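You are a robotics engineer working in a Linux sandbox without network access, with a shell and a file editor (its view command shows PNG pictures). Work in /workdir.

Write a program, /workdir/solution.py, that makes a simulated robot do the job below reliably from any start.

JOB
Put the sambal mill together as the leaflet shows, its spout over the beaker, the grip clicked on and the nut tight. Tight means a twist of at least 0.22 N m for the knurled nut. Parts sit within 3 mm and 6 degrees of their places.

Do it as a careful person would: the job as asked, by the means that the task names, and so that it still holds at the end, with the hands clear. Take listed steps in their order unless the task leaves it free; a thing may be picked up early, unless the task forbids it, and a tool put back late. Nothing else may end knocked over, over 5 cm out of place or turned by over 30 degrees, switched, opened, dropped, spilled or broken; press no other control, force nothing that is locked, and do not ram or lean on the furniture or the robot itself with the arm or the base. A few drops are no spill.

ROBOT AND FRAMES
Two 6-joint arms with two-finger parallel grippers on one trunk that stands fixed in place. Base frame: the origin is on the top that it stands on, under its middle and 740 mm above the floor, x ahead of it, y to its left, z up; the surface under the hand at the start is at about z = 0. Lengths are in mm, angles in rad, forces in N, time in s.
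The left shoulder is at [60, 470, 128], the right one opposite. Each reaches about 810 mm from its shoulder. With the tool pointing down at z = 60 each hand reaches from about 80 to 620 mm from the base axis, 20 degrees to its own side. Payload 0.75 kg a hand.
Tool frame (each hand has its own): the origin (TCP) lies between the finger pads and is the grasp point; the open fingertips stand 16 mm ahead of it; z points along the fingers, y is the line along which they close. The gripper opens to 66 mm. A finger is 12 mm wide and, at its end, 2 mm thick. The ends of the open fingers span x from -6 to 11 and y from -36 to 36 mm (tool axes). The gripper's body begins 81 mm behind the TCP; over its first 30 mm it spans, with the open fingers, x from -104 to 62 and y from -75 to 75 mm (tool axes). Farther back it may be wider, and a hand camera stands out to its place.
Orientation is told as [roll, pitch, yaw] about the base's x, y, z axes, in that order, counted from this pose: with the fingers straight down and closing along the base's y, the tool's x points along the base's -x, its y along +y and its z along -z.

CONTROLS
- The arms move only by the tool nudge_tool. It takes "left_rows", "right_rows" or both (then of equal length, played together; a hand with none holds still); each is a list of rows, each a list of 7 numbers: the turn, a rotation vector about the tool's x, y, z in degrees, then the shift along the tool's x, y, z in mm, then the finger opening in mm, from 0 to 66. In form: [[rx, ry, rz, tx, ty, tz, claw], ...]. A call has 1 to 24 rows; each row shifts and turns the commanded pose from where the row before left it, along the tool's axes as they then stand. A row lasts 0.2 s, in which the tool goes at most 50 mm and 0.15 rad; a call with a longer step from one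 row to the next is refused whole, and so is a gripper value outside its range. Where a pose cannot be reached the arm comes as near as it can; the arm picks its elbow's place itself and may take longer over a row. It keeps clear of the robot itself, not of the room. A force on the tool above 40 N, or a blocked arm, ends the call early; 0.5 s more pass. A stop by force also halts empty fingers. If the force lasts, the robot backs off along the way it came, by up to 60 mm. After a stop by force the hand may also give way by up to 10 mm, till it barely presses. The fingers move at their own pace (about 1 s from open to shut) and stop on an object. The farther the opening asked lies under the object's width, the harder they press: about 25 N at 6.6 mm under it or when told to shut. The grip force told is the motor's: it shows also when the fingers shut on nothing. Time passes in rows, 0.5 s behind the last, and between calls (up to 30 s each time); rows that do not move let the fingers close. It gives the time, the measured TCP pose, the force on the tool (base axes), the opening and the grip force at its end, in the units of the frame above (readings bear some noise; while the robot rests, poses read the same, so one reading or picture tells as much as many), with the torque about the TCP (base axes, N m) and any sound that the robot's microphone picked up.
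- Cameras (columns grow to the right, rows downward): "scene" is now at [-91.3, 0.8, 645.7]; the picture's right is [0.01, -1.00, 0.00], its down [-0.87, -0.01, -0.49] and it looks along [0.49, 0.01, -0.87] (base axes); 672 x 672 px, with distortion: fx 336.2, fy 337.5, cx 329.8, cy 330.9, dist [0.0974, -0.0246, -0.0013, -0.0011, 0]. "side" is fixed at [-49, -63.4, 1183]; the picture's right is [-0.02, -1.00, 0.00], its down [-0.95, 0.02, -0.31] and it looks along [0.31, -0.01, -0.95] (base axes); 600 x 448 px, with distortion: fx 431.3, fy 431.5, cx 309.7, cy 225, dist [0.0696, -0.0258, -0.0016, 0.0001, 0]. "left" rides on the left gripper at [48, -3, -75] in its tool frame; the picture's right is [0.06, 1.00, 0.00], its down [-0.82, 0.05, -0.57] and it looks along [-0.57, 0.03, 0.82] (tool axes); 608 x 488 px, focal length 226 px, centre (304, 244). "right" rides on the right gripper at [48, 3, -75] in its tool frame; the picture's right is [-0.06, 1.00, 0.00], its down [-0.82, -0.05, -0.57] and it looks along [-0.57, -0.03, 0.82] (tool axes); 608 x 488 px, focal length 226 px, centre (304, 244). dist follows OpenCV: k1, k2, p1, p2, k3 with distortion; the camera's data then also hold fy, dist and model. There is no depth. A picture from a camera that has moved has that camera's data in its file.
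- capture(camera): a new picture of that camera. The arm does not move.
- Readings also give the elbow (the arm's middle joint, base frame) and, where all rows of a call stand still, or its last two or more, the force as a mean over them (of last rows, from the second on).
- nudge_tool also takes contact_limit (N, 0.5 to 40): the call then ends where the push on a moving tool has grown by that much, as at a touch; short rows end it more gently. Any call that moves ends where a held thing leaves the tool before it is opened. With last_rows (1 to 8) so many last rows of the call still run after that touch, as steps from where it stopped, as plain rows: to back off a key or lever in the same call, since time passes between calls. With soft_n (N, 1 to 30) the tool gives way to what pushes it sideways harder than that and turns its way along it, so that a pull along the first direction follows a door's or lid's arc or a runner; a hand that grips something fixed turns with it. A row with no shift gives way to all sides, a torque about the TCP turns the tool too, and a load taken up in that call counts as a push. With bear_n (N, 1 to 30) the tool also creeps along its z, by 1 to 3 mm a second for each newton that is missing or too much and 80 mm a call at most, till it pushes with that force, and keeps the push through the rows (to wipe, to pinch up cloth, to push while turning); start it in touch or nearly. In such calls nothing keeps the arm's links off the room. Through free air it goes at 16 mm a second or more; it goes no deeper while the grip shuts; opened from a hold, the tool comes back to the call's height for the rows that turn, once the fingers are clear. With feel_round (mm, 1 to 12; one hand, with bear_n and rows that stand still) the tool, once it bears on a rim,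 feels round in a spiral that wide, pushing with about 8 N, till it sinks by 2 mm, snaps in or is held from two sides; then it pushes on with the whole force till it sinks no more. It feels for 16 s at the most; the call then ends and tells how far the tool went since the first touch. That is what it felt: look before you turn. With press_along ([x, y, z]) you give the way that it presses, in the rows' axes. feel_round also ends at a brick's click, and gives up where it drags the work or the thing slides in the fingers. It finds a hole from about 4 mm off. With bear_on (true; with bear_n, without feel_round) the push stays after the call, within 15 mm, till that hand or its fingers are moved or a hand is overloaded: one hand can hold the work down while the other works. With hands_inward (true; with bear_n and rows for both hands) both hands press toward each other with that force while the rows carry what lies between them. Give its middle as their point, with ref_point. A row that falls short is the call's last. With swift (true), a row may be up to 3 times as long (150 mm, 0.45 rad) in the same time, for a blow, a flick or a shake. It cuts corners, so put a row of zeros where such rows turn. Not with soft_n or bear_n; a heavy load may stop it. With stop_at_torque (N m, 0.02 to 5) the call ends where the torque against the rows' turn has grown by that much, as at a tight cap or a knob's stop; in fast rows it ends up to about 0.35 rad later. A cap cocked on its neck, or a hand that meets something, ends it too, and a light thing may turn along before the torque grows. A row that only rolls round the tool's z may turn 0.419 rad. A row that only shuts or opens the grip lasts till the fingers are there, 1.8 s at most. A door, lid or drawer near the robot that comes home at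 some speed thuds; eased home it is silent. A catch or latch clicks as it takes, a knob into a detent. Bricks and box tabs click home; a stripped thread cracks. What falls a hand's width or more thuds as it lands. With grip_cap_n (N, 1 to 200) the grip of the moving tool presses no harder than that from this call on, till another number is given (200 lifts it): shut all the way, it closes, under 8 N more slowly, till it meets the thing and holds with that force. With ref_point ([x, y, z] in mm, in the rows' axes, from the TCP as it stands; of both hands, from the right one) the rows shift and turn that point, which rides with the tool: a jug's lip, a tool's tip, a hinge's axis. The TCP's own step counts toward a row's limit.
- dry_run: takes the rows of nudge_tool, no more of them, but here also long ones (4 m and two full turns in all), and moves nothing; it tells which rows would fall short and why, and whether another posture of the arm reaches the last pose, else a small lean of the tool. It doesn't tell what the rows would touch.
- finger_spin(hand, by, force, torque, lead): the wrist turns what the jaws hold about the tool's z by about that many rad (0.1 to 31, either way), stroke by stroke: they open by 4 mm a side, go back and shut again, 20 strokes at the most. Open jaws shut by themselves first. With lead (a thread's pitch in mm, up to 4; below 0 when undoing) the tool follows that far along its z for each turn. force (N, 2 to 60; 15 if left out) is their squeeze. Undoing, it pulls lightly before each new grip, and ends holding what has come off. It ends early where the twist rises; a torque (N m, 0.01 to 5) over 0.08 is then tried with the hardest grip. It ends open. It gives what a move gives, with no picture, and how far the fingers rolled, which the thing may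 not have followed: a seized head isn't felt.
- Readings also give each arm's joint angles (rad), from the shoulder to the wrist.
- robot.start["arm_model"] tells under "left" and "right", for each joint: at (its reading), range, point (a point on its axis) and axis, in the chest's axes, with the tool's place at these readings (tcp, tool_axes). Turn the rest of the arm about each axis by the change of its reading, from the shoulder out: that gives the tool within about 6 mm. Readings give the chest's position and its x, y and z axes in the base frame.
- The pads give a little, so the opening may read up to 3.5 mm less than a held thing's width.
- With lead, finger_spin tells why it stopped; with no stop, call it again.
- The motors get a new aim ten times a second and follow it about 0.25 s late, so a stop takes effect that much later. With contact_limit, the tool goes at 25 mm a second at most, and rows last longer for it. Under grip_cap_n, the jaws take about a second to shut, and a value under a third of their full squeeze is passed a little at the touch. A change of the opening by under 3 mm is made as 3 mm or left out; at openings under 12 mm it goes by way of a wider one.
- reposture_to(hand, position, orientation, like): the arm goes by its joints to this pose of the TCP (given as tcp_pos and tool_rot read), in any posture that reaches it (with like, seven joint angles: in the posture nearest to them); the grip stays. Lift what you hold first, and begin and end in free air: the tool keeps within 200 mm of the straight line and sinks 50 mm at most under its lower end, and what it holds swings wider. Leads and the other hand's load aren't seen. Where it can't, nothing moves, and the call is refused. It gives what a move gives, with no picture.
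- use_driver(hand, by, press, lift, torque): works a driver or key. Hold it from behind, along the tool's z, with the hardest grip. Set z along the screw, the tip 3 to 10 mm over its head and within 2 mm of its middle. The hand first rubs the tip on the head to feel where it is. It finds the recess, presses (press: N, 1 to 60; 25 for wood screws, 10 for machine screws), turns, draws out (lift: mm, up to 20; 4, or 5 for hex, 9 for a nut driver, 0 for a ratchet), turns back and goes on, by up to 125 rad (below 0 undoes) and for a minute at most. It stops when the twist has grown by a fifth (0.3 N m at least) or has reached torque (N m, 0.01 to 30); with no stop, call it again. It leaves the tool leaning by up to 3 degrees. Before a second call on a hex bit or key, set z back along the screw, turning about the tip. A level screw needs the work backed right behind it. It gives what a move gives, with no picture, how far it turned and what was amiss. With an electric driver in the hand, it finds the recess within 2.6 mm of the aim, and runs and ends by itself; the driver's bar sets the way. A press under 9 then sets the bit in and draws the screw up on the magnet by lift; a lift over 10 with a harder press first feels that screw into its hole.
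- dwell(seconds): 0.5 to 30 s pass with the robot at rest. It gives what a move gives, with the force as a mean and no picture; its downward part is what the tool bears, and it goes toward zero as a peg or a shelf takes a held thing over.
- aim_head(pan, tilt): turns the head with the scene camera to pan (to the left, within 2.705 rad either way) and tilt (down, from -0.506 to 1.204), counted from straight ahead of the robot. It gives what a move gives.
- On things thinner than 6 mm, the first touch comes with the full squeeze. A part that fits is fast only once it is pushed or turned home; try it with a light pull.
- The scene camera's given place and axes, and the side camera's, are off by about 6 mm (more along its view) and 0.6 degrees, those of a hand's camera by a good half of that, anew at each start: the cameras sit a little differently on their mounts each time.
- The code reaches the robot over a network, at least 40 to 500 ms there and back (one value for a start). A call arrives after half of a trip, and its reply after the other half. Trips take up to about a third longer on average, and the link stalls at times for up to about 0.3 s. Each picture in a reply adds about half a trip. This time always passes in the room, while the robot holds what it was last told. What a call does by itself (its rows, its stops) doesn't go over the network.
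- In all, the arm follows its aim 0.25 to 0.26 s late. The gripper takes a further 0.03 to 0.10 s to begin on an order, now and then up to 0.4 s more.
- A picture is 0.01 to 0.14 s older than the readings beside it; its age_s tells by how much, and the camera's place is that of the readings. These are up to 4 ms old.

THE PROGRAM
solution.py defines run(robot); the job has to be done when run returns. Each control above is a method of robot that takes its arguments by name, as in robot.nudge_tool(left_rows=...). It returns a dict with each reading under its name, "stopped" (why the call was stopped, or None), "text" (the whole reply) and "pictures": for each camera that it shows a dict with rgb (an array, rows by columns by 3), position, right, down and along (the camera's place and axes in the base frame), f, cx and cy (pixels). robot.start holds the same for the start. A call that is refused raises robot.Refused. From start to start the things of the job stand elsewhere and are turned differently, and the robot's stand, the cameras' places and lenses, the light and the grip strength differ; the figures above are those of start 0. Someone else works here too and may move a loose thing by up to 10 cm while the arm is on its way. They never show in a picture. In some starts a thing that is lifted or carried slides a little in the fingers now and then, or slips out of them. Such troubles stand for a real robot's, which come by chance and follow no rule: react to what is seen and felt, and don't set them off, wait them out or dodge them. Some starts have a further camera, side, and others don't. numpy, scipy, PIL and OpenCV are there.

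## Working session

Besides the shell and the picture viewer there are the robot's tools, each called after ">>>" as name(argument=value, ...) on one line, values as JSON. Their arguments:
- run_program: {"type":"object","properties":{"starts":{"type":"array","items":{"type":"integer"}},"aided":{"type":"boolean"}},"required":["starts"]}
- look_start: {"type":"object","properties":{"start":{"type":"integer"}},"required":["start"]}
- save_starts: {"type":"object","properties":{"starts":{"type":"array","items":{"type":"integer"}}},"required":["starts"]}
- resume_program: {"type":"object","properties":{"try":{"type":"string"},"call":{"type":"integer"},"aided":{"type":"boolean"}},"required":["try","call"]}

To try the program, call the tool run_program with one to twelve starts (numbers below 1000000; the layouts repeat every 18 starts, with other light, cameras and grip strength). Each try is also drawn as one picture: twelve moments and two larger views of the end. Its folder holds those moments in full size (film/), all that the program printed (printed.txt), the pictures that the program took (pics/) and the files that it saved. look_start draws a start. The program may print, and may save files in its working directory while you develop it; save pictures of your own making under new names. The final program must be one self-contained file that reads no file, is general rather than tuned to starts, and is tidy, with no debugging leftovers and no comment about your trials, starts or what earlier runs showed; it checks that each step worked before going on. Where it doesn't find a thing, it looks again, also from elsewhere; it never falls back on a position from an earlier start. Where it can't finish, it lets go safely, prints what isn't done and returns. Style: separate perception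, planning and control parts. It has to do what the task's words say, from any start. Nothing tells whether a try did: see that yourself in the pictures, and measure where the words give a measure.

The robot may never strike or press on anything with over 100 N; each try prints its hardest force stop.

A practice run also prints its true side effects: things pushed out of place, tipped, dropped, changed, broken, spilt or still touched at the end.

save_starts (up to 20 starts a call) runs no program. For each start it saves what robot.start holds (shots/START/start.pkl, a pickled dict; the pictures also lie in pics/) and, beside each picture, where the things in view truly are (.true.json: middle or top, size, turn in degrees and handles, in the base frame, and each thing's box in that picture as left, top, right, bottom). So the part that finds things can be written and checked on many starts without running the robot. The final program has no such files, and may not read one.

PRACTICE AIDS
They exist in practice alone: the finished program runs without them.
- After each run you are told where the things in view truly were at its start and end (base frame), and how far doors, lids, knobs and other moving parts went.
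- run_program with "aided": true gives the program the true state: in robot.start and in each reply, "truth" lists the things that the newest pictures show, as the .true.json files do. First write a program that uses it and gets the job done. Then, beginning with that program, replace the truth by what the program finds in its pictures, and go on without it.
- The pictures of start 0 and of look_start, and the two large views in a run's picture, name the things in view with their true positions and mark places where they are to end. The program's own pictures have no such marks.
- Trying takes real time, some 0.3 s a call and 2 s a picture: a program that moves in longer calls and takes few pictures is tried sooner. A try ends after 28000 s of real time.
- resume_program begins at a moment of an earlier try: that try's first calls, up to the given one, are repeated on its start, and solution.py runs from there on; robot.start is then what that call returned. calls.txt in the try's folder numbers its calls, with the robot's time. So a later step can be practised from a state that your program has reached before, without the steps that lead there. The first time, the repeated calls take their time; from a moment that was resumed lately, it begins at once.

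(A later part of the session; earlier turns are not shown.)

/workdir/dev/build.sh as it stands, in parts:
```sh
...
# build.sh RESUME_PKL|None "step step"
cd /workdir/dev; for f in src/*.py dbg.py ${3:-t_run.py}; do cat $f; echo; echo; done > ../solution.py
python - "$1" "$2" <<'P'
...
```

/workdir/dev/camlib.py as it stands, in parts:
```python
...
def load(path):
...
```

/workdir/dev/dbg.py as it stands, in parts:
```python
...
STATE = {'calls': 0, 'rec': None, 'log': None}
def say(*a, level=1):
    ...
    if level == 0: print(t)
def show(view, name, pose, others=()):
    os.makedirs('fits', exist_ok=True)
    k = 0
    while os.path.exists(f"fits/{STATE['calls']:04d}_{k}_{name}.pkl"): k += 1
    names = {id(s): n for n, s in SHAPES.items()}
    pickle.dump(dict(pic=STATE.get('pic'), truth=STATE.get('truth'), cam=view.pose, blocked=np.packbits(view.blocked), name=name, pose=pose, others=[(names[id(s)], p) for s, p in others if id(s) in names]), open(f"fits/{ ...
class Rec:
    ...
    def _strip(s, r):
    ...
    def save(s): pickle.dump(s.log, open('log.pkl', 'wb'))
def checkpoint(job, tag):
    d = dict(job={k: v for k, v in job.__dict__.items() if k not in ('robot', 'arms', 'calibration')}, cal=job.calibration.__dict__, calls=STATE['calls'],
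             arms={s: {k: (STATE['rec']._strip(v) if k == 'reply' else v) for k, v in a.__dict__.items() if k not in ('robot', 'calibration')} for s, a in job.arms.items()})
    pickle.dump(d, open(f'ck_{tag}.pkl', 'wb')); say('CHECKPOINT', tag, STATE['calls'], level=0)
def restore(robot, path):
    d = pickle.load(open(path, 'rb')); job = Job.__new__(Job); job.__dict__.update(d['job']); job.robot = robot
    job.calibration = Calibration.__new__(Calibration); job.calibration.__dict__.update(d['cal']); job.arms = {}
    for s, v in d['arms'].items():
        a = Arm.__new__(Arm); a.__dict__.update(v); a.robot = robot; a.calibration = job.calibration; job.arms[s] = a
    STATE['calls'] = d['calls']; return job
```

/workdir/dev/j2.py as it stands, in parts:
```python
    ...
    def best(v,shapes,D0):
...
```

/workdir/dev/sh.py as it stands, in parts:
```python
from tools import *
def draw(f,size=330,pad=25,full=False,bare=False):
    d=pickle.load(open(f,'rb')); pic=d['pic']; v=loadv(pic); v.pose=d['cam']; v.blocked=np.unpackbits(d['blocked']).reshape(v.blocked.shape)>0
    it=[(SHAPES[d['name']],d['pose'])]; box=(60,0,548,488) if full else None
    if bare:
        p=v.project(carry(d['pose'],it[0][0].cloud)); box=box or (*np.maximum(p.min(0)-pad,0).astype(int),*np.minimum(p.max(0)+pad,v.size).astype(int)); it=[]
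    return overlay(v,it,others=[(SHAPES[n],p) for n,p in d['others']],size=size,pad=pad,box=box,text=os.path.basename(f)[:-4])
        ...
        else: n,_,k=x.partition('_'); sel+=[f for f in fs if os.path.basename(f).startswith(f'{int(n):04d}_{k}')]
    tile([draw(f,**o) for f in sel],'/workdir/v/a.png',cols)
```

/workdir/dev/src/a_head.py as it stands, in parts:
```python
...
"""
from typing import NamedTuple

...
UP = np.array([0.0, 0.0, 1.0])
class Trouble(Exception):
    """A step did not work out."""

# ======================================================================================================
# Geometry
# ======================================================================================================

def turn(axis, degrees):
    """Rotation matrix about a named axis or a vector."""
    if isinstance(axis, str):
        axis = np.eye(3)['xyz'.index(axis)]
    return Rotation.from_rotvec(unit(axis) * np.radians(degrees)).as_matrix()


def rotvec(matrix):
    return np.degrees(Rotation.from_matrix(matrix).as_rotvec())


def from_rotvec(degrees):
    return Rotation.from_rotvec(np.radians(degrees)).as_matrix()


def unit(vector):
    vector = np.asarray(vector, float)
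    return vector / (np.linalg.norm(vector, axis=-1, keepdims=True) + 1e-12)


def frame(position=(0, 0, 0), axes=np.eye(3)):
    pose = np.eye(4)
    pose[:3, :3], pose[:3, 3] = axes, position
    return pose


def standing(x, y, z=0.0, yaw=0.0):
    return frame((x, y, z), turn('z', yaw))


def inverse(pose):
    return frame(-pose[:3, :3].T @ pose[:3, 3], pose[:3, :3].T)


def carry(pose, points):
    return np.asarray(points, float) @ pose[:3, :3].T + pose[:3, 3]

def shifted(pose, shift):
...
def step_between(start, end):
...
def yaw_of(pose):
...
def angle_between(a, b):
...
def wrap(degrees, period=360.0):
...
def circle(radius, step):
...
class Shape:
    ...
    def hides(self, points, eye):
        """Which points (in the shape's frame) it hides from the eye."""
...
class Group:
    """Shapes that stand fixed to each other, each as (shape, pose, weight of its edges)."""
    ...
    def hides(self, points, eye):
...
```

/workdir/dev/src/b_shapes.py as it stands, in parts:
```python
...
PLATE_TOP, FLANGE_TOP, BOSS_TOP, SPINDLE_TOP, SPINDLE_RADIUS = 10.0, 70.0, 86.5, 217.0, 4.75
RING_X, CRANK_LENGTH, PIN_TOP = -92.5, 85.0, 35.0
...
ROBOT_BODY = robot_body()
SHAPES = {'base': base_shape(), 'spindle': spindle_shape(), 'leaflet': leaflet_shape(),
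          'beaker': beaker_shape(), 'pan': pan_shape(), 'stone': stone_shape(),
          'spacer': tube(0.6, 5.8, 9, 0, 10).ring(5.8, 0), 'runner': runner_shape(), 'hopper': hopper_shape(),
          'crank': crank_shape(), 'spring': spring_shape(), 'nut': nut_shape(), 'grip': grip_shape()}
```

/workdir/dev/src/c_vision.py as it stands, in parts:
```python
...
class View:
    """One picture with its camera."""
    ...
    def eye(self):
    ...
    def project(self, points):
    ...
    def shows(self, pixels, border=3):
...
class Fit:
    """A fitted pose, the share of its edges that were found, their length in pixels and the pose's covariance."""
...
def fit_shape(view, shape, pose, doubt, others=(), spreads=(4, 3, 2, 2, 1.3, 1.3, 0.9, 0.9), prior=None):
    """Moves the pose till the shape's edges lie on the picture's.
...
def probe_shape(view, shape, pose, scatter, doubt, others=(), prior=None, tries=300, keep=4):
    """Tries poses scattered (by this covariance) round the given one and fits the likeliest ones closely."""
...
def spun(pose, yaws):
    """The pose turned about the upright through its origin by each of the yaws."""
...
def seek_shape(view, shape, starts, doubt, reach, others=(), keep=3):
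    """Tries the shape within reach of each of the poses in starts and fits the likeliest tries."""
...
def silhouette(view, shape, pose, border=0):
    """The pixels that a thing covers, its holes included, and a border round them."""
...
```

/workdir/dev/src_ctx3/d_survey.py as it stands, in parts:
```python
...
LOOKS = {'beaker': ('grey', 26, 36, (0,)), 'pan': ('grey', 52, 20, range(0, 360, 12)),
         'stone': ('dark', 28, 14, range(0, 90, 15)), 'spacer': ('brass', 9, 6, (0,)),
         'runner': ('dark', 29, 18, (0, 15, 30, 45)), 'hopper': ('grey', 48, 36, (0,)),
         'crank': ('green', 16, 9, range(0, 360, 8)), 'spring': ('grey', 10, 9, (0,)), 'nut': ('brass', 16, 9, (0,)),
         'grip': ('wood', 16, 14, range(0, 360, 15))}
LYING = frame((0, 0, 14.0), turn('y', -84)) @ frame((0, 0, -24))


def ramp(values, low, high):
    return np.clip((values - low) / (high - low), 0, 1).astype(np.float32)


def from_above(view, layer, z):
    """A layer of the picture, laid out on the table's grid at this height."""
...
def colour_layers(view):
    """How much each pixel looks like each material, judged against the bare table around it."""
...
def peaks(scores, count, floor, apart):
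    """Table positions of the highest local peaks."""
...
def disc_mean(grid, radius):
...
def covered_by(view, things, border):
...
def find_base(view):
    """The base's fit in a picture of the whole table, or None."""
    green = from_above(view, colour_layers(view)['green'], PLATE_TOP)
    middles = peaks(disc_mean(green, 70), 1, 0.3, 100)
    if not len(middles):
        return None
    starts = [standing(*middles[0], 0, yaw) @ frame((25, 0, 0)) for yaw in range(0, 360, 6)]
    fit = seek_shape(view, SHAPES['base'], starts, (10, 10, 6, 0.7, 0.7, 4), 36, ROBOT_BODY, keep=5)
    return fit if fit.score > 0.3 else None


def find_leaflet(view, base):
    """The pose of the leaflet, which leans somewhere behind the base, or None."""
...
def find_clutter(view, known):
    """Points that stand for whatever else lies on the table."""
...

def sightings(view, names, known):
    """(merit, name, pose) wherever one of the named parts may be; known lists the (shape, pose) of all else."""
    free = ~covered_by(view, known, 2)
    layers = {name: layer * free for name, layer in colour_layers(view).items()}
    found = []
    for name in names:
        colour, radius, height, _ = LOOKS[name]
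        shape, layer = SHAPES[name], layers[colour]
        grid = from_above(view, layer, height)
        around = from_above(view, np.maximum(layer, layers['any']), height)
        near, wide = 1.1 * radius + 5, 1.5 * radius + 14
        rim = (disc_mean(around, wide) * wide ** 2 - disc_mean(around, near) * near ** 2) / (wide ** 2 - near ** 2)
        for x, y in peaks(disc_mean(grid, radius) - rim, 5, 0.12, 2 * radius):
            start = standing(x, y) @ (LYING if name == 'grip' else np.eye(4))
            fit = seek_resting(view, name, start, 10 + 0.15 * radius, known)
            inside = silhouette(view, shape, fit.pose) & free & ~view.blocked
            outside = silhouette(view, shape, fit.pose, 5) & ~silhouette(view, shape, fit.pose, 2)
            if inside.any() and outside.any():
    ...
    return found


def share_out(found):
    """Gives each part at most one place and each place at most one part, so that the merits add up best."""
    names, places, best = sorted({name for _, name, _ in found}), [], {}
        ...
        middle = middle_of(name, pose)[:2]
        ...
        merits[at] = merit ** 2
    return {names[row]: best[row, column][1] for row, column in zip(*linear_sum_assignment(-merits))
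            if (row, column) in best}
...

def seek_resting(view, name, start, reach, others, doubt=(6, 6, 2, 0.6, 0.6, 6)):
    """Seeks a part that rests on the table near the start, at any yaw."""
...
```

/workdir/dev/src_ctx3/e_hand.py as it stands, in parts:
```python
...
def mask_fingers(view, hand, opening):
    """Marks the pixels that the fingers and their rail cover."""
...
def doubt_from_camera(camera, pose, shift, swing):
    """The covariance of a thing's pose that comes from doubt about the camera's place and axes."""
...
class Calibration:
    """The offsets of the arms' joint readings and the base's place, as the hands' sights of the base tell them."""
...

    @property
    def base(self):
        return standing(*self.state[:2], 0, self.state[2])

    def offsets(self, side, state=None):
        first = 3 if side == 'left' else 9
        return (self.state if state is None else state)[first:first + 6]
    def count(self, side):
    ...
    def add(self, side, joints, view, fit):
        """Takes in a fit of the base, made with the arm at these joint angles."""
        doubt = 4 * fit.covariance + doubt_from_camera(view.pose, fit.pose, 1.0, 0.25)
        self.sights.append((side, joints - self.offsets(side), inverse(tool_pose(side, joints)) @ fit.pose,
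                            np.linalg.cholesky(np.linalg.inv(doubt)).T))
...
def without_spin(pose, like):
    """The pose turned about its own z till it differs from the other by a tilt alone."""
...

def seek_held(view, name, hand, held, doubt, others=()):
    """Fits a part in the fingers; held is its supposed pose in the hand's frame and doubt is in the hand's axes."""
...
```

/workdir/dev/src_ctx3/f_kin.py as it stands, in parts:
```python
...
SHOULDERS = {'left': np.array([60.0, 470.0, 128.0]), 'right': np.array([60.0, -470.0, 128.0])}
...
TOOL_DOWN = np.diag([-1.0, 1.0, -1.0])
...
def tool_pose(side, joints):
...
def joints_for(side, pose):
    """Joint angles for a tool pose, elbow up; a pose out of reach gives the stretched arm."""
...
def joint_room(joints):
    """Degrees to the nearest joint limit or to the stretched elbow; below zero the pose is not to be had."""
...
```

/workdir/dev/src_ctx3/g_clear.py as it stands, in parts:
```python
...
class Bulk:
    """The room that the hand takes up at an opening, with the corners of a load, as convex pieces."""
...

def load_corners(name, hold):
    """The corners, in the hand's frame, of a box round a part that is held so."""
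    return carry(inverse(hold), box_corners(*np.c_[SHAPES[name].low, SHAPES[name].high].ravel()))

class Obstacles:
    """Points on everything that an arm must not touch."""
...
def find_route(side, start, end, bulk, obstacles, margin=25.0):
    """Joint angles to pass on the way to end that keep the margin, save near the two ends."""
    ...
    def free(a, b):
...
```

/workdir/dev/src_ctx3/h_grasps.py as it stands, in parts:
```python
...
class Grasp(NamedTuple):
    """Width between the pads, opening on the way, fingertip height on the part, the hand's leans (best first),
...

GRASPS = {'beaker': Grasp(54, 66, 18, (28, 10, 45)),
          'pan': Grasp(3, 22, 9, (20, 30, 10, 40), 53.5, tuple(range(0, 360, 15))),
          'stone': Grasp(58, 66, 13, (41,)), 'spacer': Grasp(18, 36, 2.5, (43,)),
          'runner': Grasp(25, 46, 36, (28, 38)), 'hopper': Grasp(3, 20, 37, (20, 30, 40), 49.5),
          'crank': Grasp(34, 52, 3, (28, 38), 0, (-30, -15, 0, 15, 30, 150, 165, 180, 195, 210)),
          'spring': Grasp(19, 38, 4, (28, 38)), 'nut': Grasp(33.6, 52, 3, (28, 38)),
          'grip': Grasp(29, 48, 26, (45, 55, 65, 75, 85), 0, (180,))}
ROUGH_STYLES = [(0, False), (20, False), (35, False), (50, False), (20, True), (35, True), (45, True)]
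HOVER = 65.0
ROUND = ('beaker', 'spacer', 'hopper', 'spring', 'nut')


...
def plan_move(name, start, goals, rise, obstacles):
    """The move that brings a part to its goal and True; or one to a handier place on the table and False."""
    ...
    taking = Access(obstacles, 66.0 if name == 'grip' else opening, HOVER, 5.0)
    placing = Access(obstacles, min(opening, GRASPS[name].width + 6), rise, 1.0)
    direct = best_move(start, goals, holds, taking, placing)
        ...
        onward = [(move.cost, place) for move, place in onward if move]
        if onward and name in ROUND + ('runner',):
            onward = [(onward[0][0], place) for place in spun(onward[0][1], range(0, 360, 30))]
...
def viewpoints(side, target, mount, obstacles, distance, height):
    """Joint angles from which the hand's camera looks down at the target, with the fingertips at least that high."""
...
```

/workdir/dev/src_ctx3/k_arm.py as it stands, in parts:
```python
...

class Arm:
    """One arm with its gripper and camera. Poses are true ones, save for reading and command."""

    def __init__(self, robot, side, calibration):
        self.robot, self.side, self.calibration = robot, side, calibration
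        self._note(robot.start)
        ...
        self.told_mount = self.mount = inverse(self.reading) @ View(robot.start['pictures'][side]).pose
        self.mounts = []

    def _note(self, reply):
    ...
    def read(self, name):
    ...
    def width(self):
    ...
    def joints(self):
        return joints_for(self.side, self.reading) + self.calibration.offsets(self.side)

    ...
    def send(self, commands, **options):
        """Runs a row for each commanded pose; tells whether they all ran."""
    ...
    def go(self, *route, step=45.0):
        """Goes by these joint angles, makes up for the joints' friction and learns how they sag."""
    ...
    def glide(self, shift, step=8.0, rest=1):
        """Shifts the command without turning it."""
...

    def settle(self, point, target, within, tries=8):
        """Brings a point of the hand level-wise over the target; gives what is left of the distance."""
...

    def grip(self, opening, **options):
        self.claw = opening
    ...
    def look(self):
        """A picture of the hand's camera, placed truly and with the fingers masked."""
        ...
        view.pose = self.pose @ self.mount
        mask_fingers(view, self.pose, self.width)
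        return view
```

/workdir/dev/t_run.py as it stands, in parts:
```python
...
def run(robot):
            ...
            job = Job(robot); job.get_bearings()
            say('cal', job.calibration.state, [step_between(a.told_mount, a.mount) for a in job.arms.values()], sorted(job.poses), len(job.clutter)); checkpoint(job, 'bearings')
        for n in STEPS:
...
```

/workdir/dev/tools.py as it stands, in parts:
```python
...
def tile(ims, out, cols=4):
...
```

```bash
cd /workdir/dev
python - <<'E'
p='src/d_survey.py'; s=open(p).read()
s=s.replace("fit = seek_shape(view, SHAPES['base'], starts, (10, 10, 6, 0.7, 0.7, 4), 36, ROBOT_BODY, keep=5)",
"bare = Group([(SHAPES[name], np.eye(4), 1.0) for name in ('base', 'spindle')])\n    fit = seek_shape(view, bare, starts, (10, 10, 6, 0.7, 0.7, 4), 36, ROBOT_BODY, keep=5)")
a=s.index('def sightings'); b=s.index('def share_out')
s=s[:a]+'''class Search:
    """Seeks parts in one picture; known lists the (shape, pose) of all that stands fixed."""

    def __init__(self, view, known):
        self.view, self.known, self.free = view, known, ~covered_by(view, known, 2)
        self.layers = {name: layer * self.free for name, layer in colour_layers(view).items()}

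    def shown(self, name, pose):
        """The share of a part so placed that the picture would show."""
        pixels = self.view.project(carry(pose, SHAPES[name].cloud))
        at = np.round(pixels[self.view.shows(pixels)]).astype(np.intp)
        return self.free[at[:, 1], at[:, 0]].sum() / len(pixels)

    def merit(self, name, fit):
        """How well the edges and the colours inside and round a fit bear it out."""
        outline, near, wide = (silhouette(self.view, SHAPES[name], fit.pose, border) for border in (0, 2, 5))
        inside, outside = outline & self.free & ~self.view.blocked, wide & ~near
        if not inside.any() or not outside.any():
            return 0.0
        layer = self.layers[LOOKS[name][0]]
        filled = min(1.0, layer[inside].mean() / 0.45)
        return fit.score * min(1.0, 1.6 * self.shown(name, fit.pose)) * filled * (1 - layer[outside].mean()) ** 2

    def recheck(self, name, pose):
        """(merit, name, pose) of a part near where it is supposed to be."""
        fit = seek_shape(self.view, SHAPES[name], [pose], RESTING_DOUBT, 9, self.known, keep=2)
        return self.merit(name, fit), name, fit.pose

    def sightings(self, name):
        """(merit, name, pose) wherever the part may be."""
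        colour, radius, height, _ = LOOKS[name]
        grid = from_above(self.view, self.layers[colour], height)
        around = from_above(self.view, np.maximum(self.layers[colour], self.layers['any']), height)
        near, wide = 1.1 * radius + 5, 1.5 * radius + 14
        rim = (disc_mean(around, wide) * wide ** 2 - disc_mean(around, near) * near ** 2) / (wide ** 2 - near ** 2)
        starts = [standing(x, y) @ (LYING if name == 'grip' else np.eye(4))
                  for x, y in peaks(disc_mean(grid, radius) - rim, 5, 0.12, 2 * radius)]
        fits = [seek_resting(self.view, name, start, 10 + 0.15 * radius, self.known) for start in starts]
        return [(self.merit(name, fit), name, fit.pose) for fit in fits]


'''+s[b:]
s=s.replace("doubt=(6, 6, 2, 0.6, 0.6, 6)):","doubt=RESTING_DOUBT):").replace("LYING = frame(","RESTING_DOUBT = (6, 6, 2, 0.6, 0.6, 6)\nLYING = frame(")
s=s.replace("return {names[row]: best[row, column][1] for","return {names[row]: best[row, column] for")
s=s.replace('"""Gives each part at most one place and each place at most one part, so that the merits add up best."""','"""Gives each part at most one (merit, pose) and each place at most one part, so that the merits add up best."""')
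open(p,'w').write(s)

p='src/e_hand.py'; s=open(p).read()
a=s.index('def seek_held')
s=s[:a]+'''def seek_held(view, name, hand, held, doubt):
    """Fits a part in the fingers; held is its supposed pose in the hand's frame and doubt is in the hand's axes.
    Where the picture agrees much better with a part that has slid, that fit is given."""
    shape, pose = SHAPES[name], hand @ held
    lever = np.eye(6)
    lever[:3, 3:] = np.radians(np.cross(np.eye(3), pose[:3, 3] - carry(hand, (3, 0, 10)))).T
    lever = lever @ np.kron(np.eye(2), hand[:3, :3])
    near, far = (lever @ np.diag(np.square(sizes)) @ lever.T for sizes in (doubt, (4, 0.8, 4, 2, 8, 2)))
    firm = probe_shape(view, shape, pose, near, near, tries=100, keep=2)
    slid = probe_shape(view, shape, pose, far, far, tries=500, keep=5)
    say('  firm/slid', firm.score, slid.score, step_between(firm.pose, slid.pose), level=2)
    fit = slid if slid.score > firm.score + 0.08 else firm
    if name in ROUND:
        fit.pose = without_spin(fit.pose, pose)
    return fit
'''
open(p,'w').write(s)

open('src/e_world.py','w').write('''# ======================================================================================================
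# Perception: what is where
# ======================================================================================================

class World:
    """What is known of the things: loose parts in the robot's frame, fitted ones in the frame of the mill's base."""

    def __init__(self):
        self.calibration = Calibration(standing(0, 0))
        self.furniture, self.clutter = list(ROBOT_BODY), np.zeros((0, 3))
        self.fitted, self.loose, self.merits = {}, {}, {}

    @property
    def base(self):
        return self.calibration.base

    def standing_fast(self, *but):
        """(shape, pose) of the furniture and of the mill as far as it is built."""
        return self.furniture + [(SHAPES[name], self.base @ pose) for name, pose in self.fitted.items()
                                 if name not in but]

    def lying_loose(self, *but):
        return [(SHAPES[name], pose) for name, pose in self.loose.items() if name not in but]

    def things(self, *but):
        return self.standing_fast(*but) + self.lying_loose(*but)

    def mill(self, **weights):
        """The mill as one shape. Fitted parts have some play, so their edges count little unless asked for."""
        weights = {'base': 1.0, 'spindle': 2.0, **weights}
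        return Group([(SHAPES[name], pose, weights.get(name, 0.3)) for name, pose in self.fitted.items()])

    def find_mill(self, view):
        """Finds the bare base and the leaflet in a picture of the whole table; tells whether the base is there."""
        fit = find_base(view)
        if fit is not None:
            self.calibration = Calibration(fit.pose)
            self.fitted = {'base': np.eye(4), 'spindle': np.eye(4)}
            leaflet = find_leaflet(view, fit.pose)
            self.furniture = ROBOT_BODY + ([] if leaflet is None else [(SHAPES['leaflet'], leaflet)])
        return fit is not None

    def sight_mill(self, view, pose, doubt, reach, others=(), **weights):
        """Fits the mill within reach of a pose: first its body, then with the spindle, which is thin enough to be
        mistaken by its own width."""
        others, body = [*ROBOT_BODY[:2], *self.lying_loose(), *others], self.mill(**{**weights, 'spindle': 0.0})
        far = reach > 20
        fit = seek_shape(view, body, spun(pose, (-5, 0, 5) if far else (0,)), doubt, reach, others, 6 if far else 2)
        fit = fit_shape(view, body, fit.pose, doubt, others, (1.3, 1.0, 0.9), pose)
        fit = probe_shape(view, self.mill(**weights), fit.pose, 9 * fit.covariance, doubt, others, pose)
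        say('mill', fit.score, fit.length, 'tip', carry(fit.pose, UP * SPINDLE_TOP) - carry(pose, UP * SPINDLE_TOP), step_between(pose, fit.pose)[3:])
        show(view, 'mill', fit.pose, others, self.fitted)
        return fit if fit.score > 0.4 and fit.length > 120 else None

    def survey(self, view, names):
        """Brings the places of the named parts up to date from a picture; gives those that it shows."""
        search, found = Search(view, self.standing_fast()), []
        for name in names:
            if name in self.loose:
                if search.shown(name, self.loose[name]) < 0.6:
                    continue
                found.append(search.recheck(name, self.loose[name]))
                if found[-1][0] > max(0.75 * self.merits[name], 0.35):
                    continue
            found += search.sightings(name)
        found = share_out(found)
        for name, (merit, pose) in found.items():
            say('  seen', name, merit, pose[:3, 3], level=2)
            self.loose[name], self.merits[name] = pose, merit
        return set(found)

    def sight_loose(self, view, name, reach):
        """Fits a loose part within reach of its known place and notes the fit; tells whether it is there."""
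        start, others = self.loose[name], self.things(name)
        doubt = (8, 8, 2.5, 0.6, 0.6, 6)
        fit = seek_resting(view, name, start, reach, others, doubt) if reach > 10 else \\
            seek_shape(view, SHAPES[name], [start], doubt, reach, others, keep=2)
        fit = probe_shape(view, SHAPES[name], fit.pose, np.diag(np.square((1, 1, 1, 0.2, 0.2, 4))), doubt, others,
                          tries=100, keep=2)
        spin = rotvec(fit.pose[:3, :3] @ start[:3, :3].T)[2]
        period = 0 if name in ROUND and name != 'grip' else {'stone': 90, 'runner': 60}.get(name, 360)
        pose = frame(fit.pose[:3, 3], turn('z', wrap(spin, period) if period else 0) @ start[:3, :3])
        say('part', name, fit.score, fit.length, step_between(start, pose), np.sqrt(np.diag(fit.covariance))[:3])
        show(view, name, fit.pose, others)
        if fit.score > 0.45:
            self.loose[name] = pose
        return fit.score > 0.45

    def sight_fitted(self, view, name, base, place):
        """Fits a part near its place on the mill, or stuck above it; the fit's pose is in the base's frame."""
        others = [(SHAPES[other], base @ pose) for other, pose in self.fitted.items() if other != name]
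        fits = [probe_shape(view, SHAPES[name], shifted(base @ place, UP * lift), np.diag(np.square((1, 1, 2, 1, 1, 4))),
                            (1.2, 1.2, 3, 2, 2, 5), others, tries=80, keep=2) for lift in (0, 6, 12)]
        fit = max(fits, key=lambda entry: entry.score + 0.04 * (entry is fits[0]))
        say('fitted', name, [entry.score for entry in fits], fit.length, step_between(base @ place, fit.pose), np.sqrt(np.diag(fit.covariance)))
        show(view, name, fit.pose, others)
        fit.pose = inverse(base) @ (without_spin(fit.pose, base @ place) if name in ROUND else fit.pose)
        return fit
''')

p='src/b_shapes.py'; s=open(p).read()
s=s.rstrip()+"\nROUND = ('beaker', 'spacer', 'hopper', 'spring', 'nut', 'grip')\n"
open(p,'w').write(s)
p='src/h_grasps.py'; s=open(p).read()
s=s.replace("ROUND = ('beaker', 'spacer', 'hopper', 'spring', 'nut')\n","")
s=s.replace("if onward and name in ROUND + ('runner',):","if onward and name in ROUND + ('runner',) and name != 'grip':")
s=s.replace("'spring': Grasp(19, 38","'spring': Grasp(17, 38").replace("'beaker': Grasp(54,","'beaker': Grasp(52.5,")
s=s.replace("HOVER = 65.0","HOVER = 90.0")
s=s.replace("min(opening, GRASPS[name].width + 6)","GRASPS[name].let_go")
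s=s.replace("""range(0, 360, 15))


GRASPS""","""range(0, 360, 15))

    @property
    def let_go(self):
        return min(self.opening, self.width + 14)


GRASPS""")
s+='''

def side_looks(side, view, mount, hand, load, spot):
    """Two level shifts of the hand, small and well apart, at which its camera sees the spot past the load."""
    view, choices = copy(view), []
    rim = spot + np.c_[circle(8, 6), np.zeros(len(circle(8, 6)))]
    for angle in range(0, 360, 20):
        for distance in range(14, 70, 5):
            pose = shifted(hand, turn('z', angle) @ (distance, 0, 0))
            view.pose, back = pose @ mount, inverse(pose @ load.pose)
            hidden = SHAPES[load.name].hides(carry(back, rim), carry(back, view.eye)) | ~view.shows(view.project(rim))
            if not hidden.any() and joint_room(joints_for(side, pose)) > -4:
                choices.append(pose[:3, 3] - hand[:3, 3])
                break
    if not choices:
        raise Trouble(f'the {load.name} hides its place from the camera')
    near = min(choices, key=np.linalg.norm)
    return max(choices, key=lambda shift: np.linalg.norm(shift - near) - 0.9 * np.linalg.norm(shift)), near
'''
open(p,'w').write(s)
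p='src/a_head.py'; s=open(p).read()
s=s.replace("from typing import NamedTuple","from copy import copy\nfrom typing import NamedTuple")
open(p,'w').write(s)

p='src/k_arm.py'; s=open(p).read()
s=s.replace('''class Arm:
''','''class Load(NamedTuple):
    """A part in the fingers and its pose in the hand's frame."""
    name: str
    pose: np.ndarray


class Arm:
''')
s=s.replace("def __init__(self, robot, side, calibration):\n        self.robot, self.side, self.calibration = robot, side, calibration","def __init__(self, robot, side, world):\n        self.robot, self.side, self.world = robot, side, world")
s=s.replace("self.calibration.offsets(self.side)","self.offsets")
s=s.replace('''    @property
    def joints(self):''','''    @property
    def offsets(self):
        return self.world.calibration.offsets(self.side)

    @property
    def joints(self):''')
s=s.replace("        self.mounts = []\n","        self.mounts, self.view, self.load = [], None, None\n        self.free_push, self.lost = 3.5, 0.0\n")
a=s.index('    def settle('); b=s.index('    def grip(')
s=s[:a]+'''    def descend(self, point, target, steer=True, push=3.5, stride=8.0):
        """Lowers a point of the hand to the target, steering it on the way while the joints are in motion.
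        It stops where it pushes by that many newtons; gives the height that is left."""
        reach = (target - SHOULDERS[self.side]) * (1, 1, 0)
        out, across = unit(reach), np.cross(UP, unit(reach))
        miss, self.lost = target - carry(self.pose, point), 0.0
        while miss[2] < -0.7:
            height = -miss[2]
            step = np.clip(height / 3 + self.lost / 3, 2.0 if steer else 3.5, stride)
            shift = -UP * step
            if steer:
                way = np.sign(miss @ across)
                lag = (joints_for(self.side, self.command) - joints_for(self.side, self.reading))[0]
                slack = np.radians(max(0.0, 0.15 - way * lag)) * np.linalg.norm(reach)
                shift += out * np.clip(0.9 * miss @ out, -0.45 * step, 0.45 * step)
                shift += across * (0.6 * miss @ across + way * slack) * (abs(miss @ across) > 0.4)
            ran = self.glide(shift, 4.0)
            miss, force = target - carry(self.pose, point), self.read('contact_force')[2]
            say('  down', miss, step, self.read('contact_force'), level=2)
            if height + miss[2] > 0.7 * step:
                self.free_push, self.lost = np.clip(force, 2.0, 5.0), 0.0
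            else:
                self.lost += step - height - miss[2]
            if not ran or self.lost > 12 + 1.7 * push or (self.lost > 3 and force > self.free_push + push):
                break
        return max(-miss[2], 0.0)

    def rise(self, height, step=12.0):
        """Lifts the hand straight up by about that much, or as far as the arm reaches."""
        top = self.pose[2, 3] + height
        for _ in range(4):
            lift = top - self.pose[2, 3]
            while lift > 4 and joint_room(joints_for(self.side, shifted(self.pose, UP * lift))) < -8:
                lift -= 4
            if lift <= 4:
                break
            self.glide(UP * lift, step)

    def wiggle(self, point, radius, twist):
        """Circles a point of the hand ever wider and twists the hand about it, keeping the push."""
        start = self.command
        pivot = carry(start, point)
        commands = []
        for row in range(1, 24):
            swell = min(1.0, 0.5 + row / 32)
            shift = turn('z', row * 52) @ (radius * swell, 0, 0)
            commands.append(frame(pivot + shift, turn('z', twist * swell * np.sin(row * 0.62))) @ shifted(start, -pivot))
        self.send(commands + [start])

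'''+s[b:]
s=s.replace("        mask_fingers(view, self.pose, self.width)\n","        mask_fingers(view, self.pose, self.width)\n        self.view = view\n")
open(p,'w').write(s)

open('src/m_job.py','w').write('''# ======================================================================================================
# Control: the job
# ======================================================================================================

class Seat(NamedTuple):
    """Heights of a part's underside: when it is fitted, when it comes over the spindle's or pin's tip and when it
    meets what guides it; that guide's name, and the turn after which the part fits again (0: any)."""
    height: float
    entry: float
    tight: float
    guide: str
    period: int = 0


SEATS = {'beaker': Seat(PLATE_TOP, 15, 15, 'base'), 'pan': Seat(FLANGE_TOP, SPINDLE_TOP, BOSS_TOP, 'base', 360),
         'stone': Seat(74, SPINDLE_TOP, BOSS_TOP, 'base', 90),
         'spacer': Seat(BOSS_TOP, SPINDLE_TOP, SPINDLE_TOP, 'spindle'),
         'runner': Seat(96.4, SPINDLE_TOP, SPINDLE_TOP, 'spindle'), 'hopper': Seat(111.5, SPINDLE_TOP, 117.5, 'runner'),
         'crank': Seat(162.4, SPINDLE_TOP, SPINDLE_TOP - 14, 'spindle', 60),
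         'spring': Seat(179.4, SPINDLE_TOP, SPINDLE_TOP, 'spindle'),
         'nut': Seat(212, SPINDLE_TOP, SPINDLE_TOP, 'spindle'), 'grip': Seat(172.8, 197.4, 197.4, 'crank')}
SPACER_FALL, APPROACH = 11.0, 26.0
PARKED = {'left': frame((290, 480, 320), TOOL_DOWN), 'right': frame((290, -480, 320), TOOL_DOWN)}


class Job:
    """Takes the steps of the leaflet."""

    def __init__(self, robot):
        self.robot, self.world = robot, World()
        self.arms = {side: Arm(robot, side, self.world) for side in SHOULDERS}

    # ---- getting about -----------------------------------------------------------------------------------

    def obstacles(self, *but):
        return Obstacles(self.world.things(*but), self.world.clutter)

    def travel(self, arm, pose):
        """Takes an arm to a pose by a free way; the other arm is parked first."""
        for other in self.arms.values():
            if other is not arm:
                self.park(other)
        self.route(arm, pose)

    def route(self, arm, pose):
        bulk = Bulk(max(arm.claw, arm.width), load_corners(*arm.load) if arm.load else None)
        arm.go(*find_route(arm.side, arm.joints, joints_for(arm.side, pose), bulk, self.obstacles()))

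    def park(self, arm):
        if np.linalg.norm(arm.pose[:3, 3] - PARKED[arm.side][:3, 3]) > 50:
            self.route(arm, PARKED[arm.side])

    # ---- looking -----------------------------------------------------------------------------------------

    def head_view(self):
        for arm in self.arms.values():
            self.park(arm)
        view = View(self.robot.capture(camera='scene')['pictures']['scene'])
        view.pose = self.head_fix @ view.pose
        return view

    def calibrate(self, arm):
        """Shows the base to the hand's camera from four postures that differ widely."""
        world, visited = self.world, []
        middle = carry(world.base, (-20, 0, 60))
        choices = [joints for distance in (230, 300)
                   for joints in viewpoints(arm.side, middle, arm.mount, self.obstacles(), distance, 262)]
        while world.calibration.count(arm.side) < 4:
            if len(visited) > 8 or not choices:
                raise Trouble(f'the {arm.side} camera does not find the base')
            apart = [min(np.linalg.norm((joints - other) * (3, 3, 3, 1, 2, 0.5)) for other in visited) if visited
                     else -np.abs(joints - arm.joints).max() for joints in choices]
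            visited.append(choices[int(np.argmax(apart))])
            self.travel(arm, tool_pose(arm.side, visited[-1]))
            view, rough = arm.look(), world.calibration.count(arm.side) < 2
            doubt = doubt_from_camera(view.pose, world.base, *((10, 2.5) if rough else (4, 1)))
            fit = world.sight_mill(view, world.base, doubt, 70 if rough else 18)
            if fit and fit.length > 400:
                world.calibration.add(arm.side, arm.joints, view, fit)

    def get_bearings(self):
        """Finds the base and the leaflet, and calibrates both arms and the head camera on the base."""
        self.head_fix = np.eye(4)
        head, world = self.head_view(), self.world
        if not world.find_mill(head):
            raise Trouble('the base is not to be seen')
        seen = world.base
        for arm in self.arms.values():
            self.calibrate(arm)
        fit = fit_shape(head, world.mill(), seen, doubt_from_camera(head.pose, world.base, 7, 0.6), ROBOT_BODY,
                        prior=world.base)
        self.head_fix = world.base @ inverse(fit.pose)

    def survey(self):
        """Notes from the head where the loose parts and all else on the table are."""
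        world, view = self.world, self.head_view()
        world.survey(view, [name for name in SEATS if name not in world.fitted])
        world.clutter = find_clutter(view, world.things())

    def sight_load(self, arm, view, doubt=(0.7, 0.3, 0.7, 0.7, 1.2, 0.7)):
        """Fits the part in the fingers anew."""
        name, held = arm.load
        fit = seek_held(view, name, arm.pose, held, doubt)
        say('held', name, fit.score, fit.length, step_between(arm.pose @ held, fit.pose), np.sqrt(np.diag(fit.covariance)))
        show(view, name, fit.pose)
        if fit.score < 0.3:
            raise Trouble(f'the {name} does not sit in the fingers as it should')
        arm.load = Load(name, inverse(arm.pose) @ fit.pose)

    def sight_mill(self, arm, view, before=None, guide='spindle'):
        """The mill's fit as this hand sees it from here, building on a fit made close by."""
        pose = before.pose if before else self.world.base
        doubt = 2 * before.covariance + doubt_from_camera(view.pose, pose, 0.4, 0.1) if before else \\
            doubt_from_camera(view.pose, pose, 2.0, 0.5)
        others = [(SHAPES[arm.load.name], arm.pose @ arm.load.pose)] if arm.load else []
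        fit = self.world.sight_mill(view, pose, doubt, 3 if before else 8, others, **{guide: 2.0})
        return fit or Fit(pose, 0.0, 0.0, doubt)

    # ---- taking ------------------------------------------------------------------------------------------

    def goals(self, name):
        """(penalty, pose) of each way in which the part may end."""
        seat, world = SEATS[name], self.world
        place = frame((RING_X * (name == 'beaker'), 0, seat.height + SPACER_FALL * (name == 'spacer')))
        if name == 'crank':
            place = place @ standing(0, 0, 0, yaw_of(world.fitted['runner']) + 30)
        if name == 'grip':
            place = world.fitted['crank'] @ frame((CRANK_LENGTH, 0, seat.height - SEATS['crank'].height))
        return [(0.0, goal) for goal in spun(world.base @ place, range(0, 360, seat.period or 15))]

    def take(self, name, move):
        """Grasps a part with the move's hold and lifts it."""
        arm, grasp, world = self.arms[move.side], GRASPS[name], self.world
        arm.claw = grasp.opening
        self.travel(arm, shifted(world.loose[name] @ move.hold, UP * HOVER))
        for lift, reach in ((30, 25), (0, 5)):
            if not world.sight_loose(arm.look(), name, reach):
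                raise Trouble(f'the {name} is not where it was')
            if lift:
                arm.reach(shifted(world.loose[name] @ move.hold, UP * lift))
        pose, tips = world.loose[name], np.array([2.75, 0, 17])
        target = carry(pose @ move.hold, tips)
        arm.descend(tips, target)
        say('at', target - carry(arm.pose, tips), step_between(arm.pose, pose @ move.hold)[3:])
        held = inverse(arm.pose) @ pose
        held[1, 3] -= carry(held, carry(move.hold, tips))[1]
        arm.grip(0.0)
        say('width', arm.width, arm.read('grip_force'))
        if not max(grasp.width - 5, 0.8) < arm.width < grasp.width + 4:
            raise Trouble(f'the fingers missed the {name}')
        arm.load = Load(name, held)
        del world.loose[name]
        arm.rise(HOVER - 20, 10.0)
        self.sight_load(arm, arm.look(), (1.5, 0.6, 1.5, 1.5, 2.5, 1.5))

    # ---- placing -----------------------------------------------------------------------------------------

    def bring_over(self, arm, place):
        """Brings the load over its place on the mill and looks at both; gives the mill's fit."""
        name, seat, mill = arm.load.name, SEATS[arm.load.name], None
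        entry = np.r_[place[:2, 3], seat.entry]
        above = frame(entry + UP * APPROACH, place[:3, :3])
        shifts = [np.zeros(3)]
        if seat.guide in ('spindle', 'crank'):
            shifts = side_looks(arm.side, arm.view, arm.mount, self.world.base @ above @ inverse(arm.load.pose),
                                arm.load, carry(self.world.base, entry))
        for shift in shifts:
            hand = shifted((mill.pose if mill else self.world.base) @ above @ inverse(arm.load.pose), shift)
            if mill is None:
                self.travel(arm, shifted(hand, UP * 6))
            arm.reach(hand)
            view = arm.look()
            self.sight_load(arm, view)
            mill = self.sight_mill(arm, view, mill, seat.guide)
        hand = mill.pose @ above @ inverse(arm.load.pose)
        say('over', shifts, step_between(arm.pose, hand))
        if np.linalg.norm(step_between(arm.pose, hand)[3:]) > 1.2:
            arm.reach(hand)
        arm.glide((hand - arm.pose)[:3, 3] * (1, 1, 0))
        return mill

    def work_down(self, arm, target, enough, push=3.5):
        """Lowers the load toward the target, wiggling it where it sticks; tells whether it came near enough."""
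        origin, twist = arm.load.pose[:3, 3], 4.0 * bool(SEATS[arm.load.name].period)
        left = arm.descend(origin, target, False, push, 4.0)
        for radius in (3.5, 4.5, 5.5):
            say('left', left - enough, arm.read('contact_force'))
            if left < enough:
                break
            arm.wiggle(origin, radius, twist)
            left = arm.descend(origin, target, False, push, 4.0)
        return left < enough

    def thread_on(self, arm, place):
        """Brings the load onto what guides it; gives the mill's fit, or None where it did not go on."""
        name, seat = arm.load.name, SEATS[arm.load.name]
        mill = self.bring_over(arm, place)

        def spot(height):
            return carry(mill.pose, np.r_[place[:2, 3], height])

        if seat.entry - seat.tight > APPROACH:
            if arm.descend(arm.load.pose[:3, 3], spot(seat.tight + APPROACH), stride=14.0) > 5:
                return None
            view = arm.look()
            self.sight_load(arm, view)
            mill.covariance = mill.covariance + doubt_from_camera(view.pose, mill.pose, 0.5, 0.1)
            mill = self.sight_mill(arm, view, mill, seat.guide)
        arm.descend(arm.load.pose[:3, 3], spot(seat.tight + 0.5))
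        say('aimed', step_between(arm.pose @ arm.load.pose, mill.pose @ frame(np.r_[place[:2, 3], seat.tight], place[:3, :3])))
        depth = min(8.0, seat.tight - seat.height)
        return mill if self.work_down(arm, spot(seat.tight - depth - 1), 1 + depth / 2) else None

    def seat(self, arm, place, mill):
        """Slides the load down to its place; tells whether it is seen to sit there."""
        name = arm.load.name
        goal = mill.pose @ place
        bottom = np.r_[(arm.pose @ arm.load.pose)[:2, 3], goal[2, 3]]
        arm.descend(arm.load.pose[:3, 3], bottom + UP * (16 if name == 'crank' else 4), push=8.0, stride=14.0)
        beyond = 0.0 if name == 'spacer' else 5.0
        self.work_down(arm, bottom - UP * beyond, beyond + 2.5, 3.5 if GRASPS[name].wall else 5.0)
        arm.glide(UP * arm.lost)
        self.sight_load(arm, arm.look(), (1.5, 0.5, 1.5, 2, 3, 1.5))
        pose = arm.pose @ arm.load.pose
        say('SEAT', name, step_between(goal, pose), level=0)
        return abs(pose[2, 3] - goal[2, 3]) < 3 and angle_between(pose[:3, 2], goal[:3, 2]) < 4

    def let_go(self, arm, height):
        """Opens the fingers and lifts the hand by that height."""
        arm.grip(GRASPS[arm.load.name].let_go)
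        arm.load = None
        arm.rise(height)

    def put(self, arm, goal):
        """Fits the load to the mill."""
        name, seat, world = arm.load.name, SEATS[arm.load.name], self.world
        place = inverse(world.base) @ goal
        for _ in range(3):
            mill = self.thread_on(arm, place)
            if mill and self.seat(arm, place, mill):
                break
            arm.rise(seat.entry + APPROACH - (arm.pose @ arm.load.pose)[2, 3], 8.0)
        else:
            raise Trouble(f'the {name} does not go on')
        yaw = yaw_of(inverse(mill.pose) @ arm.pose @ arm.load.pose)
        place = standing(*place[:2, 3], seat.height, yaw)
        self.let_go(arm, max(seat.entry + APPROACH - seat.height, HOVER - 20))
        world.fitted[name] = place
        arm.glide(-unit(arm.pose[:3, 2] * (1, 1, 0)) * 45, 12.0)
        view = arm.look()
        mill = self.sight_mill(arm, view)
        fit = world.sight_fitted(view, name, mill.pose, place)
        say('PLACED', name, fit.score, step_between(place, fit.pose), level=0)

    def set_down(self, arm, goal):
        """Puts the load on the table."""
        name, held = arm.load
        self.travel(arm, shifted(goal @ inverse(held), UP * (HOVER - 20)))
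        arm.descend(held[:3, 3], goal[:3, 3] + UP * 3, stride=14.0)
        arm.descend(held[:3, 3], goal[:3, 3] - UP * 8, False)
        arm.glide(UP * arm.lost)
        self.world.loose[name] = goal
        self.let_go(arm, HOVER)

    def fit(self, name):
        for _ in range(3):
            self.survey()
            seat = SEATS[name]
            move, final = plan_move(name, self.world.loose[name], self.goals(name),
                                    seat.entry + APPROACH + 6 - seat.height, self.obstacles(name))
            say('plan', name, move.side, move.cost, final, joints_for(move.side, self.world.loose[name] @ move.hold),
                joints_for(move.side, move.goal @ move.hold))
            self.take(name, move)
            if final:
                return self.put(self.arms[move.side], move.goal)
            self.set_down(self.arms[move.side], move.goal)
''')
p='src/g_clear.py'; s=open(p).read()
s=s.replace('''def load_corners(name, hold):
    """The corners, in the hand's frame, of a box round a part that is held so."""
    return carry(inverse(hold), ''','''def load_corners(name, pose):
    """The corners of a box round a part at this pose."""
    return carry(pose, ''')
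open(p,'w').write(s)

p='dbg.py'; s=open(p).read()
s=s.replace("def show(view, name, pose, others=()):","def show(view, name, pose, others=(), fitted=None):").replace("name=name, pose=pose, ","name=name, pose=pose, fitted=fitted, ")
a=s.index('def checkpoint')
s=s[:a]+'''def checkpoint(job, tag):
    w = dict(job.world.__dict__); w['calibration'] = w['calibration'].__dict__; w['furniture'] = [p for _, p in w['furniture'][len(ROBOT_BODY):]]
    def arm(a):
        d = {k: v for k, v in a.__dict__.items() if k not in ('robot', 'world')}; d['reply'] = STATE['rec']._strip(a.reply)
        d['view'] = a.view and {k: v for k, v in a.view.__dict__.items() if k != '_slopes'}; d['load'] = a.load and tuple(a.load); return d
    d = dict(job={k: v for k, v in job.__dict__.items() if k not in ('robot', 'arms', 'world')}, world=w, calls=STATE['calls'], arms={s: arm(a) for s, a in job.arms.items()})
    pickle.dump(d, open(f'ck_{tag}.pkl', 'wb')); say('CHECKPOINT', tag, STATE['calls'], level=STATE.get('quiet', 0))
def restore(robot, path):
    d = pickle.load(open(path, 'rb')); job = Job.__new__(Job); job.__dict__.update(d['job']); job.robot = robot
    w = job.world = World.__new__(World); w.__dict__.update(d['world']); w.calibration = Calibration.__new__(Calibration); w.calibration.__dict__.update(d['world']['calibration'])
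    w.furniture = ROBOT_BODY + [(SHAPES['leaflet'], p) for p in w.furniture]; job.arms = {}
    for s, v in d['arms'].items():
        a = Arm.__new__(Arm); a.__dict__.update(v); a.robot = robot; a.world = w; job.arms[s] = a; a.load = a.load and Load(*a.load)
        if a.view: x = View.__new__(View); x.__dict__.update(a.view); x._slopes = {}; a.view = x
    STATE['calls'] = d['calls']; return job
'''
open(p,'w').write(s)
p='t_run.py'; s=open(p).read()
s=s.replace("job.calibration.state","job.world.calibration.state").replace(", sorted(job.poses), len(job.clutter)","")
open(p,'w').write(s)
p='sh.py'; s=open(p).read()
s=s.replace("it=[(SHAPES[d['name']],d['pose'])];","it=[(SHAPES[d['name']],d['pose'])] if d['name']!='mill' else [(SHAPES[n],d['pose']@p) for n,p in d['fitted'].items()];")
s=s.replace("    if bare:","    if tip and d['name']=='mill': c=v.project(carry(d['pose'],UP*SPINDLE_TOP)).astype(int); box=(*(c-tip),*(c+tip))\n    if bare:").replace("bare=False):","bare=False,tip=0):")
s=s.replace("    tile([draw","    if 'only' in o: k=o.pop('only'); sel=[f for f in sel if k in f]\n    tile([draw")
open(p,'w').write(s)
E
./build.sh None "beaker pan stone spacer runner hopper crank spring" && python -c "
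import sys; sys.path.insert(0,'/workdir/dev'); import tools"
```

```text
(no output)
```

>>> run_program(starts=[0], aided=true)

```text
start 0: the program ran to its end; ended at 234 s after 122 calls; force stops 0; side effects: mill pan is still touched; picture: runs/020_start0/film.png
truly, at the start (base frame, mm): steel beaker middle [452.0, 362.0, 23.0], turned 81.0 degrees; spouted catch pan middle [360.0, 222.0, 14.0], turned 98.0 degrees; grooved bed stone middle [136.0, 192.0, 11.0], turned 44.0 degrees; brass spacer middle [237.0, 312.0, 5.0], turned 137.0 degrees; runner stone middle [242.0, -116.0, 40.0], turned -6.0 degrees; mill hopper middle [394.0, -116.0, 23.0], turned 91.0 degrees; crank arm middle [367.0, -318.0, 18.0], turned -66.0 degrees; pressure spring middle [522.0, 126.0, 9.0], turned -74.0 degrees; knurled nut middle [182.0, -227.0, 8.0], turned -113.0 degrees; wooden crank grip middle [456.0, 21.0, 14.0], turned 23.0 degrees; leaflet middle [625.0, -262.0, 133.0], turned -91.0 degrees
truly, at the end (base frame, mm): steel beaker middle [250.0, 30.0, 33.0], turned 37.0 degrees; spouted catch pan middle [341.0, 48.0, 92.0], turned 174.0 degrees; grooved bed stone middle [136.0, 192.0, 11.0], turned 44.0 degrees; brass spacer middle [237.0, 312.0, 5.0], turned 137.0 degrees; runner stone middle [242.0, -116.0, 40.0], turned -6.0 degrees; mill hopper middle [394.0, -116.0, 23.0], turned 91.0 degrees; crank arm middle [367.0, -318.0, 18.0], turned -66.0 degrees; pressure spring middle [522.0, 126.0, 9.0], turned -74.0 degrees; knurled nut middle [182.0, -227.0, 8.0], turned -113.0 degrees; wooden crank grip middle [456.0, 21.0, 14.0], turned 23.0 degrees; tomato middle [586.0, 335.0, 25.0], turned -10.0 degrees; enamel plate middle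 [611.0, 390.0, 8.0], turned -90.0 degrees; tomato middle [636.0, 390.0, 25.0], turned -50.0 degrees
[25] CHECKPOINT bearings 25
[62] SEAT beaker [ 1.09 -1.3 1.9 -0.36 0.11 -0.38]
[67] PLACED beaker 0.70 [ 0.88 0.39 2.41 -0.31 -0.27 -0. ]
[67] CHECKPOINT beaker 67
[122] Traceback (most recent call last):
  File "solution.py", line 1798, in run
    job.fit(n); checkpoint(job, n)
    ~~~~~~~^^^
  File "solution.py", line 1738, in fit
    return self.put(self.arms[move.side], move.goal)
           ~~~~~~~~^^^^^^^^^^^^^^^^^^^^^^^^^^^^^^^^^
  File "solution.py", line 1703, in put
    if mill and self.seat(arm, place, mill):
                ~~~~~~~~~^^^^^^^^^^^^^^^^^^
  File "solution.py", line 1686, in seat
    self.sight_load(arm, arm.look(), (1.5, 0.5, 1.5, 2, 3, 1.5))
    ~~~~~~~~~~~~~~~^^^^^^^^^^^^^^^^^^^^^^^^^^^^^^^^^^^^^^^^^^^^^
  File "solution.py", line 1570, in sight_load
    raise Trouble(f'the {name} does not sit in the fingers as it should')
<run_path>.Trouble: the pan does not sit in the fingers as it should
```

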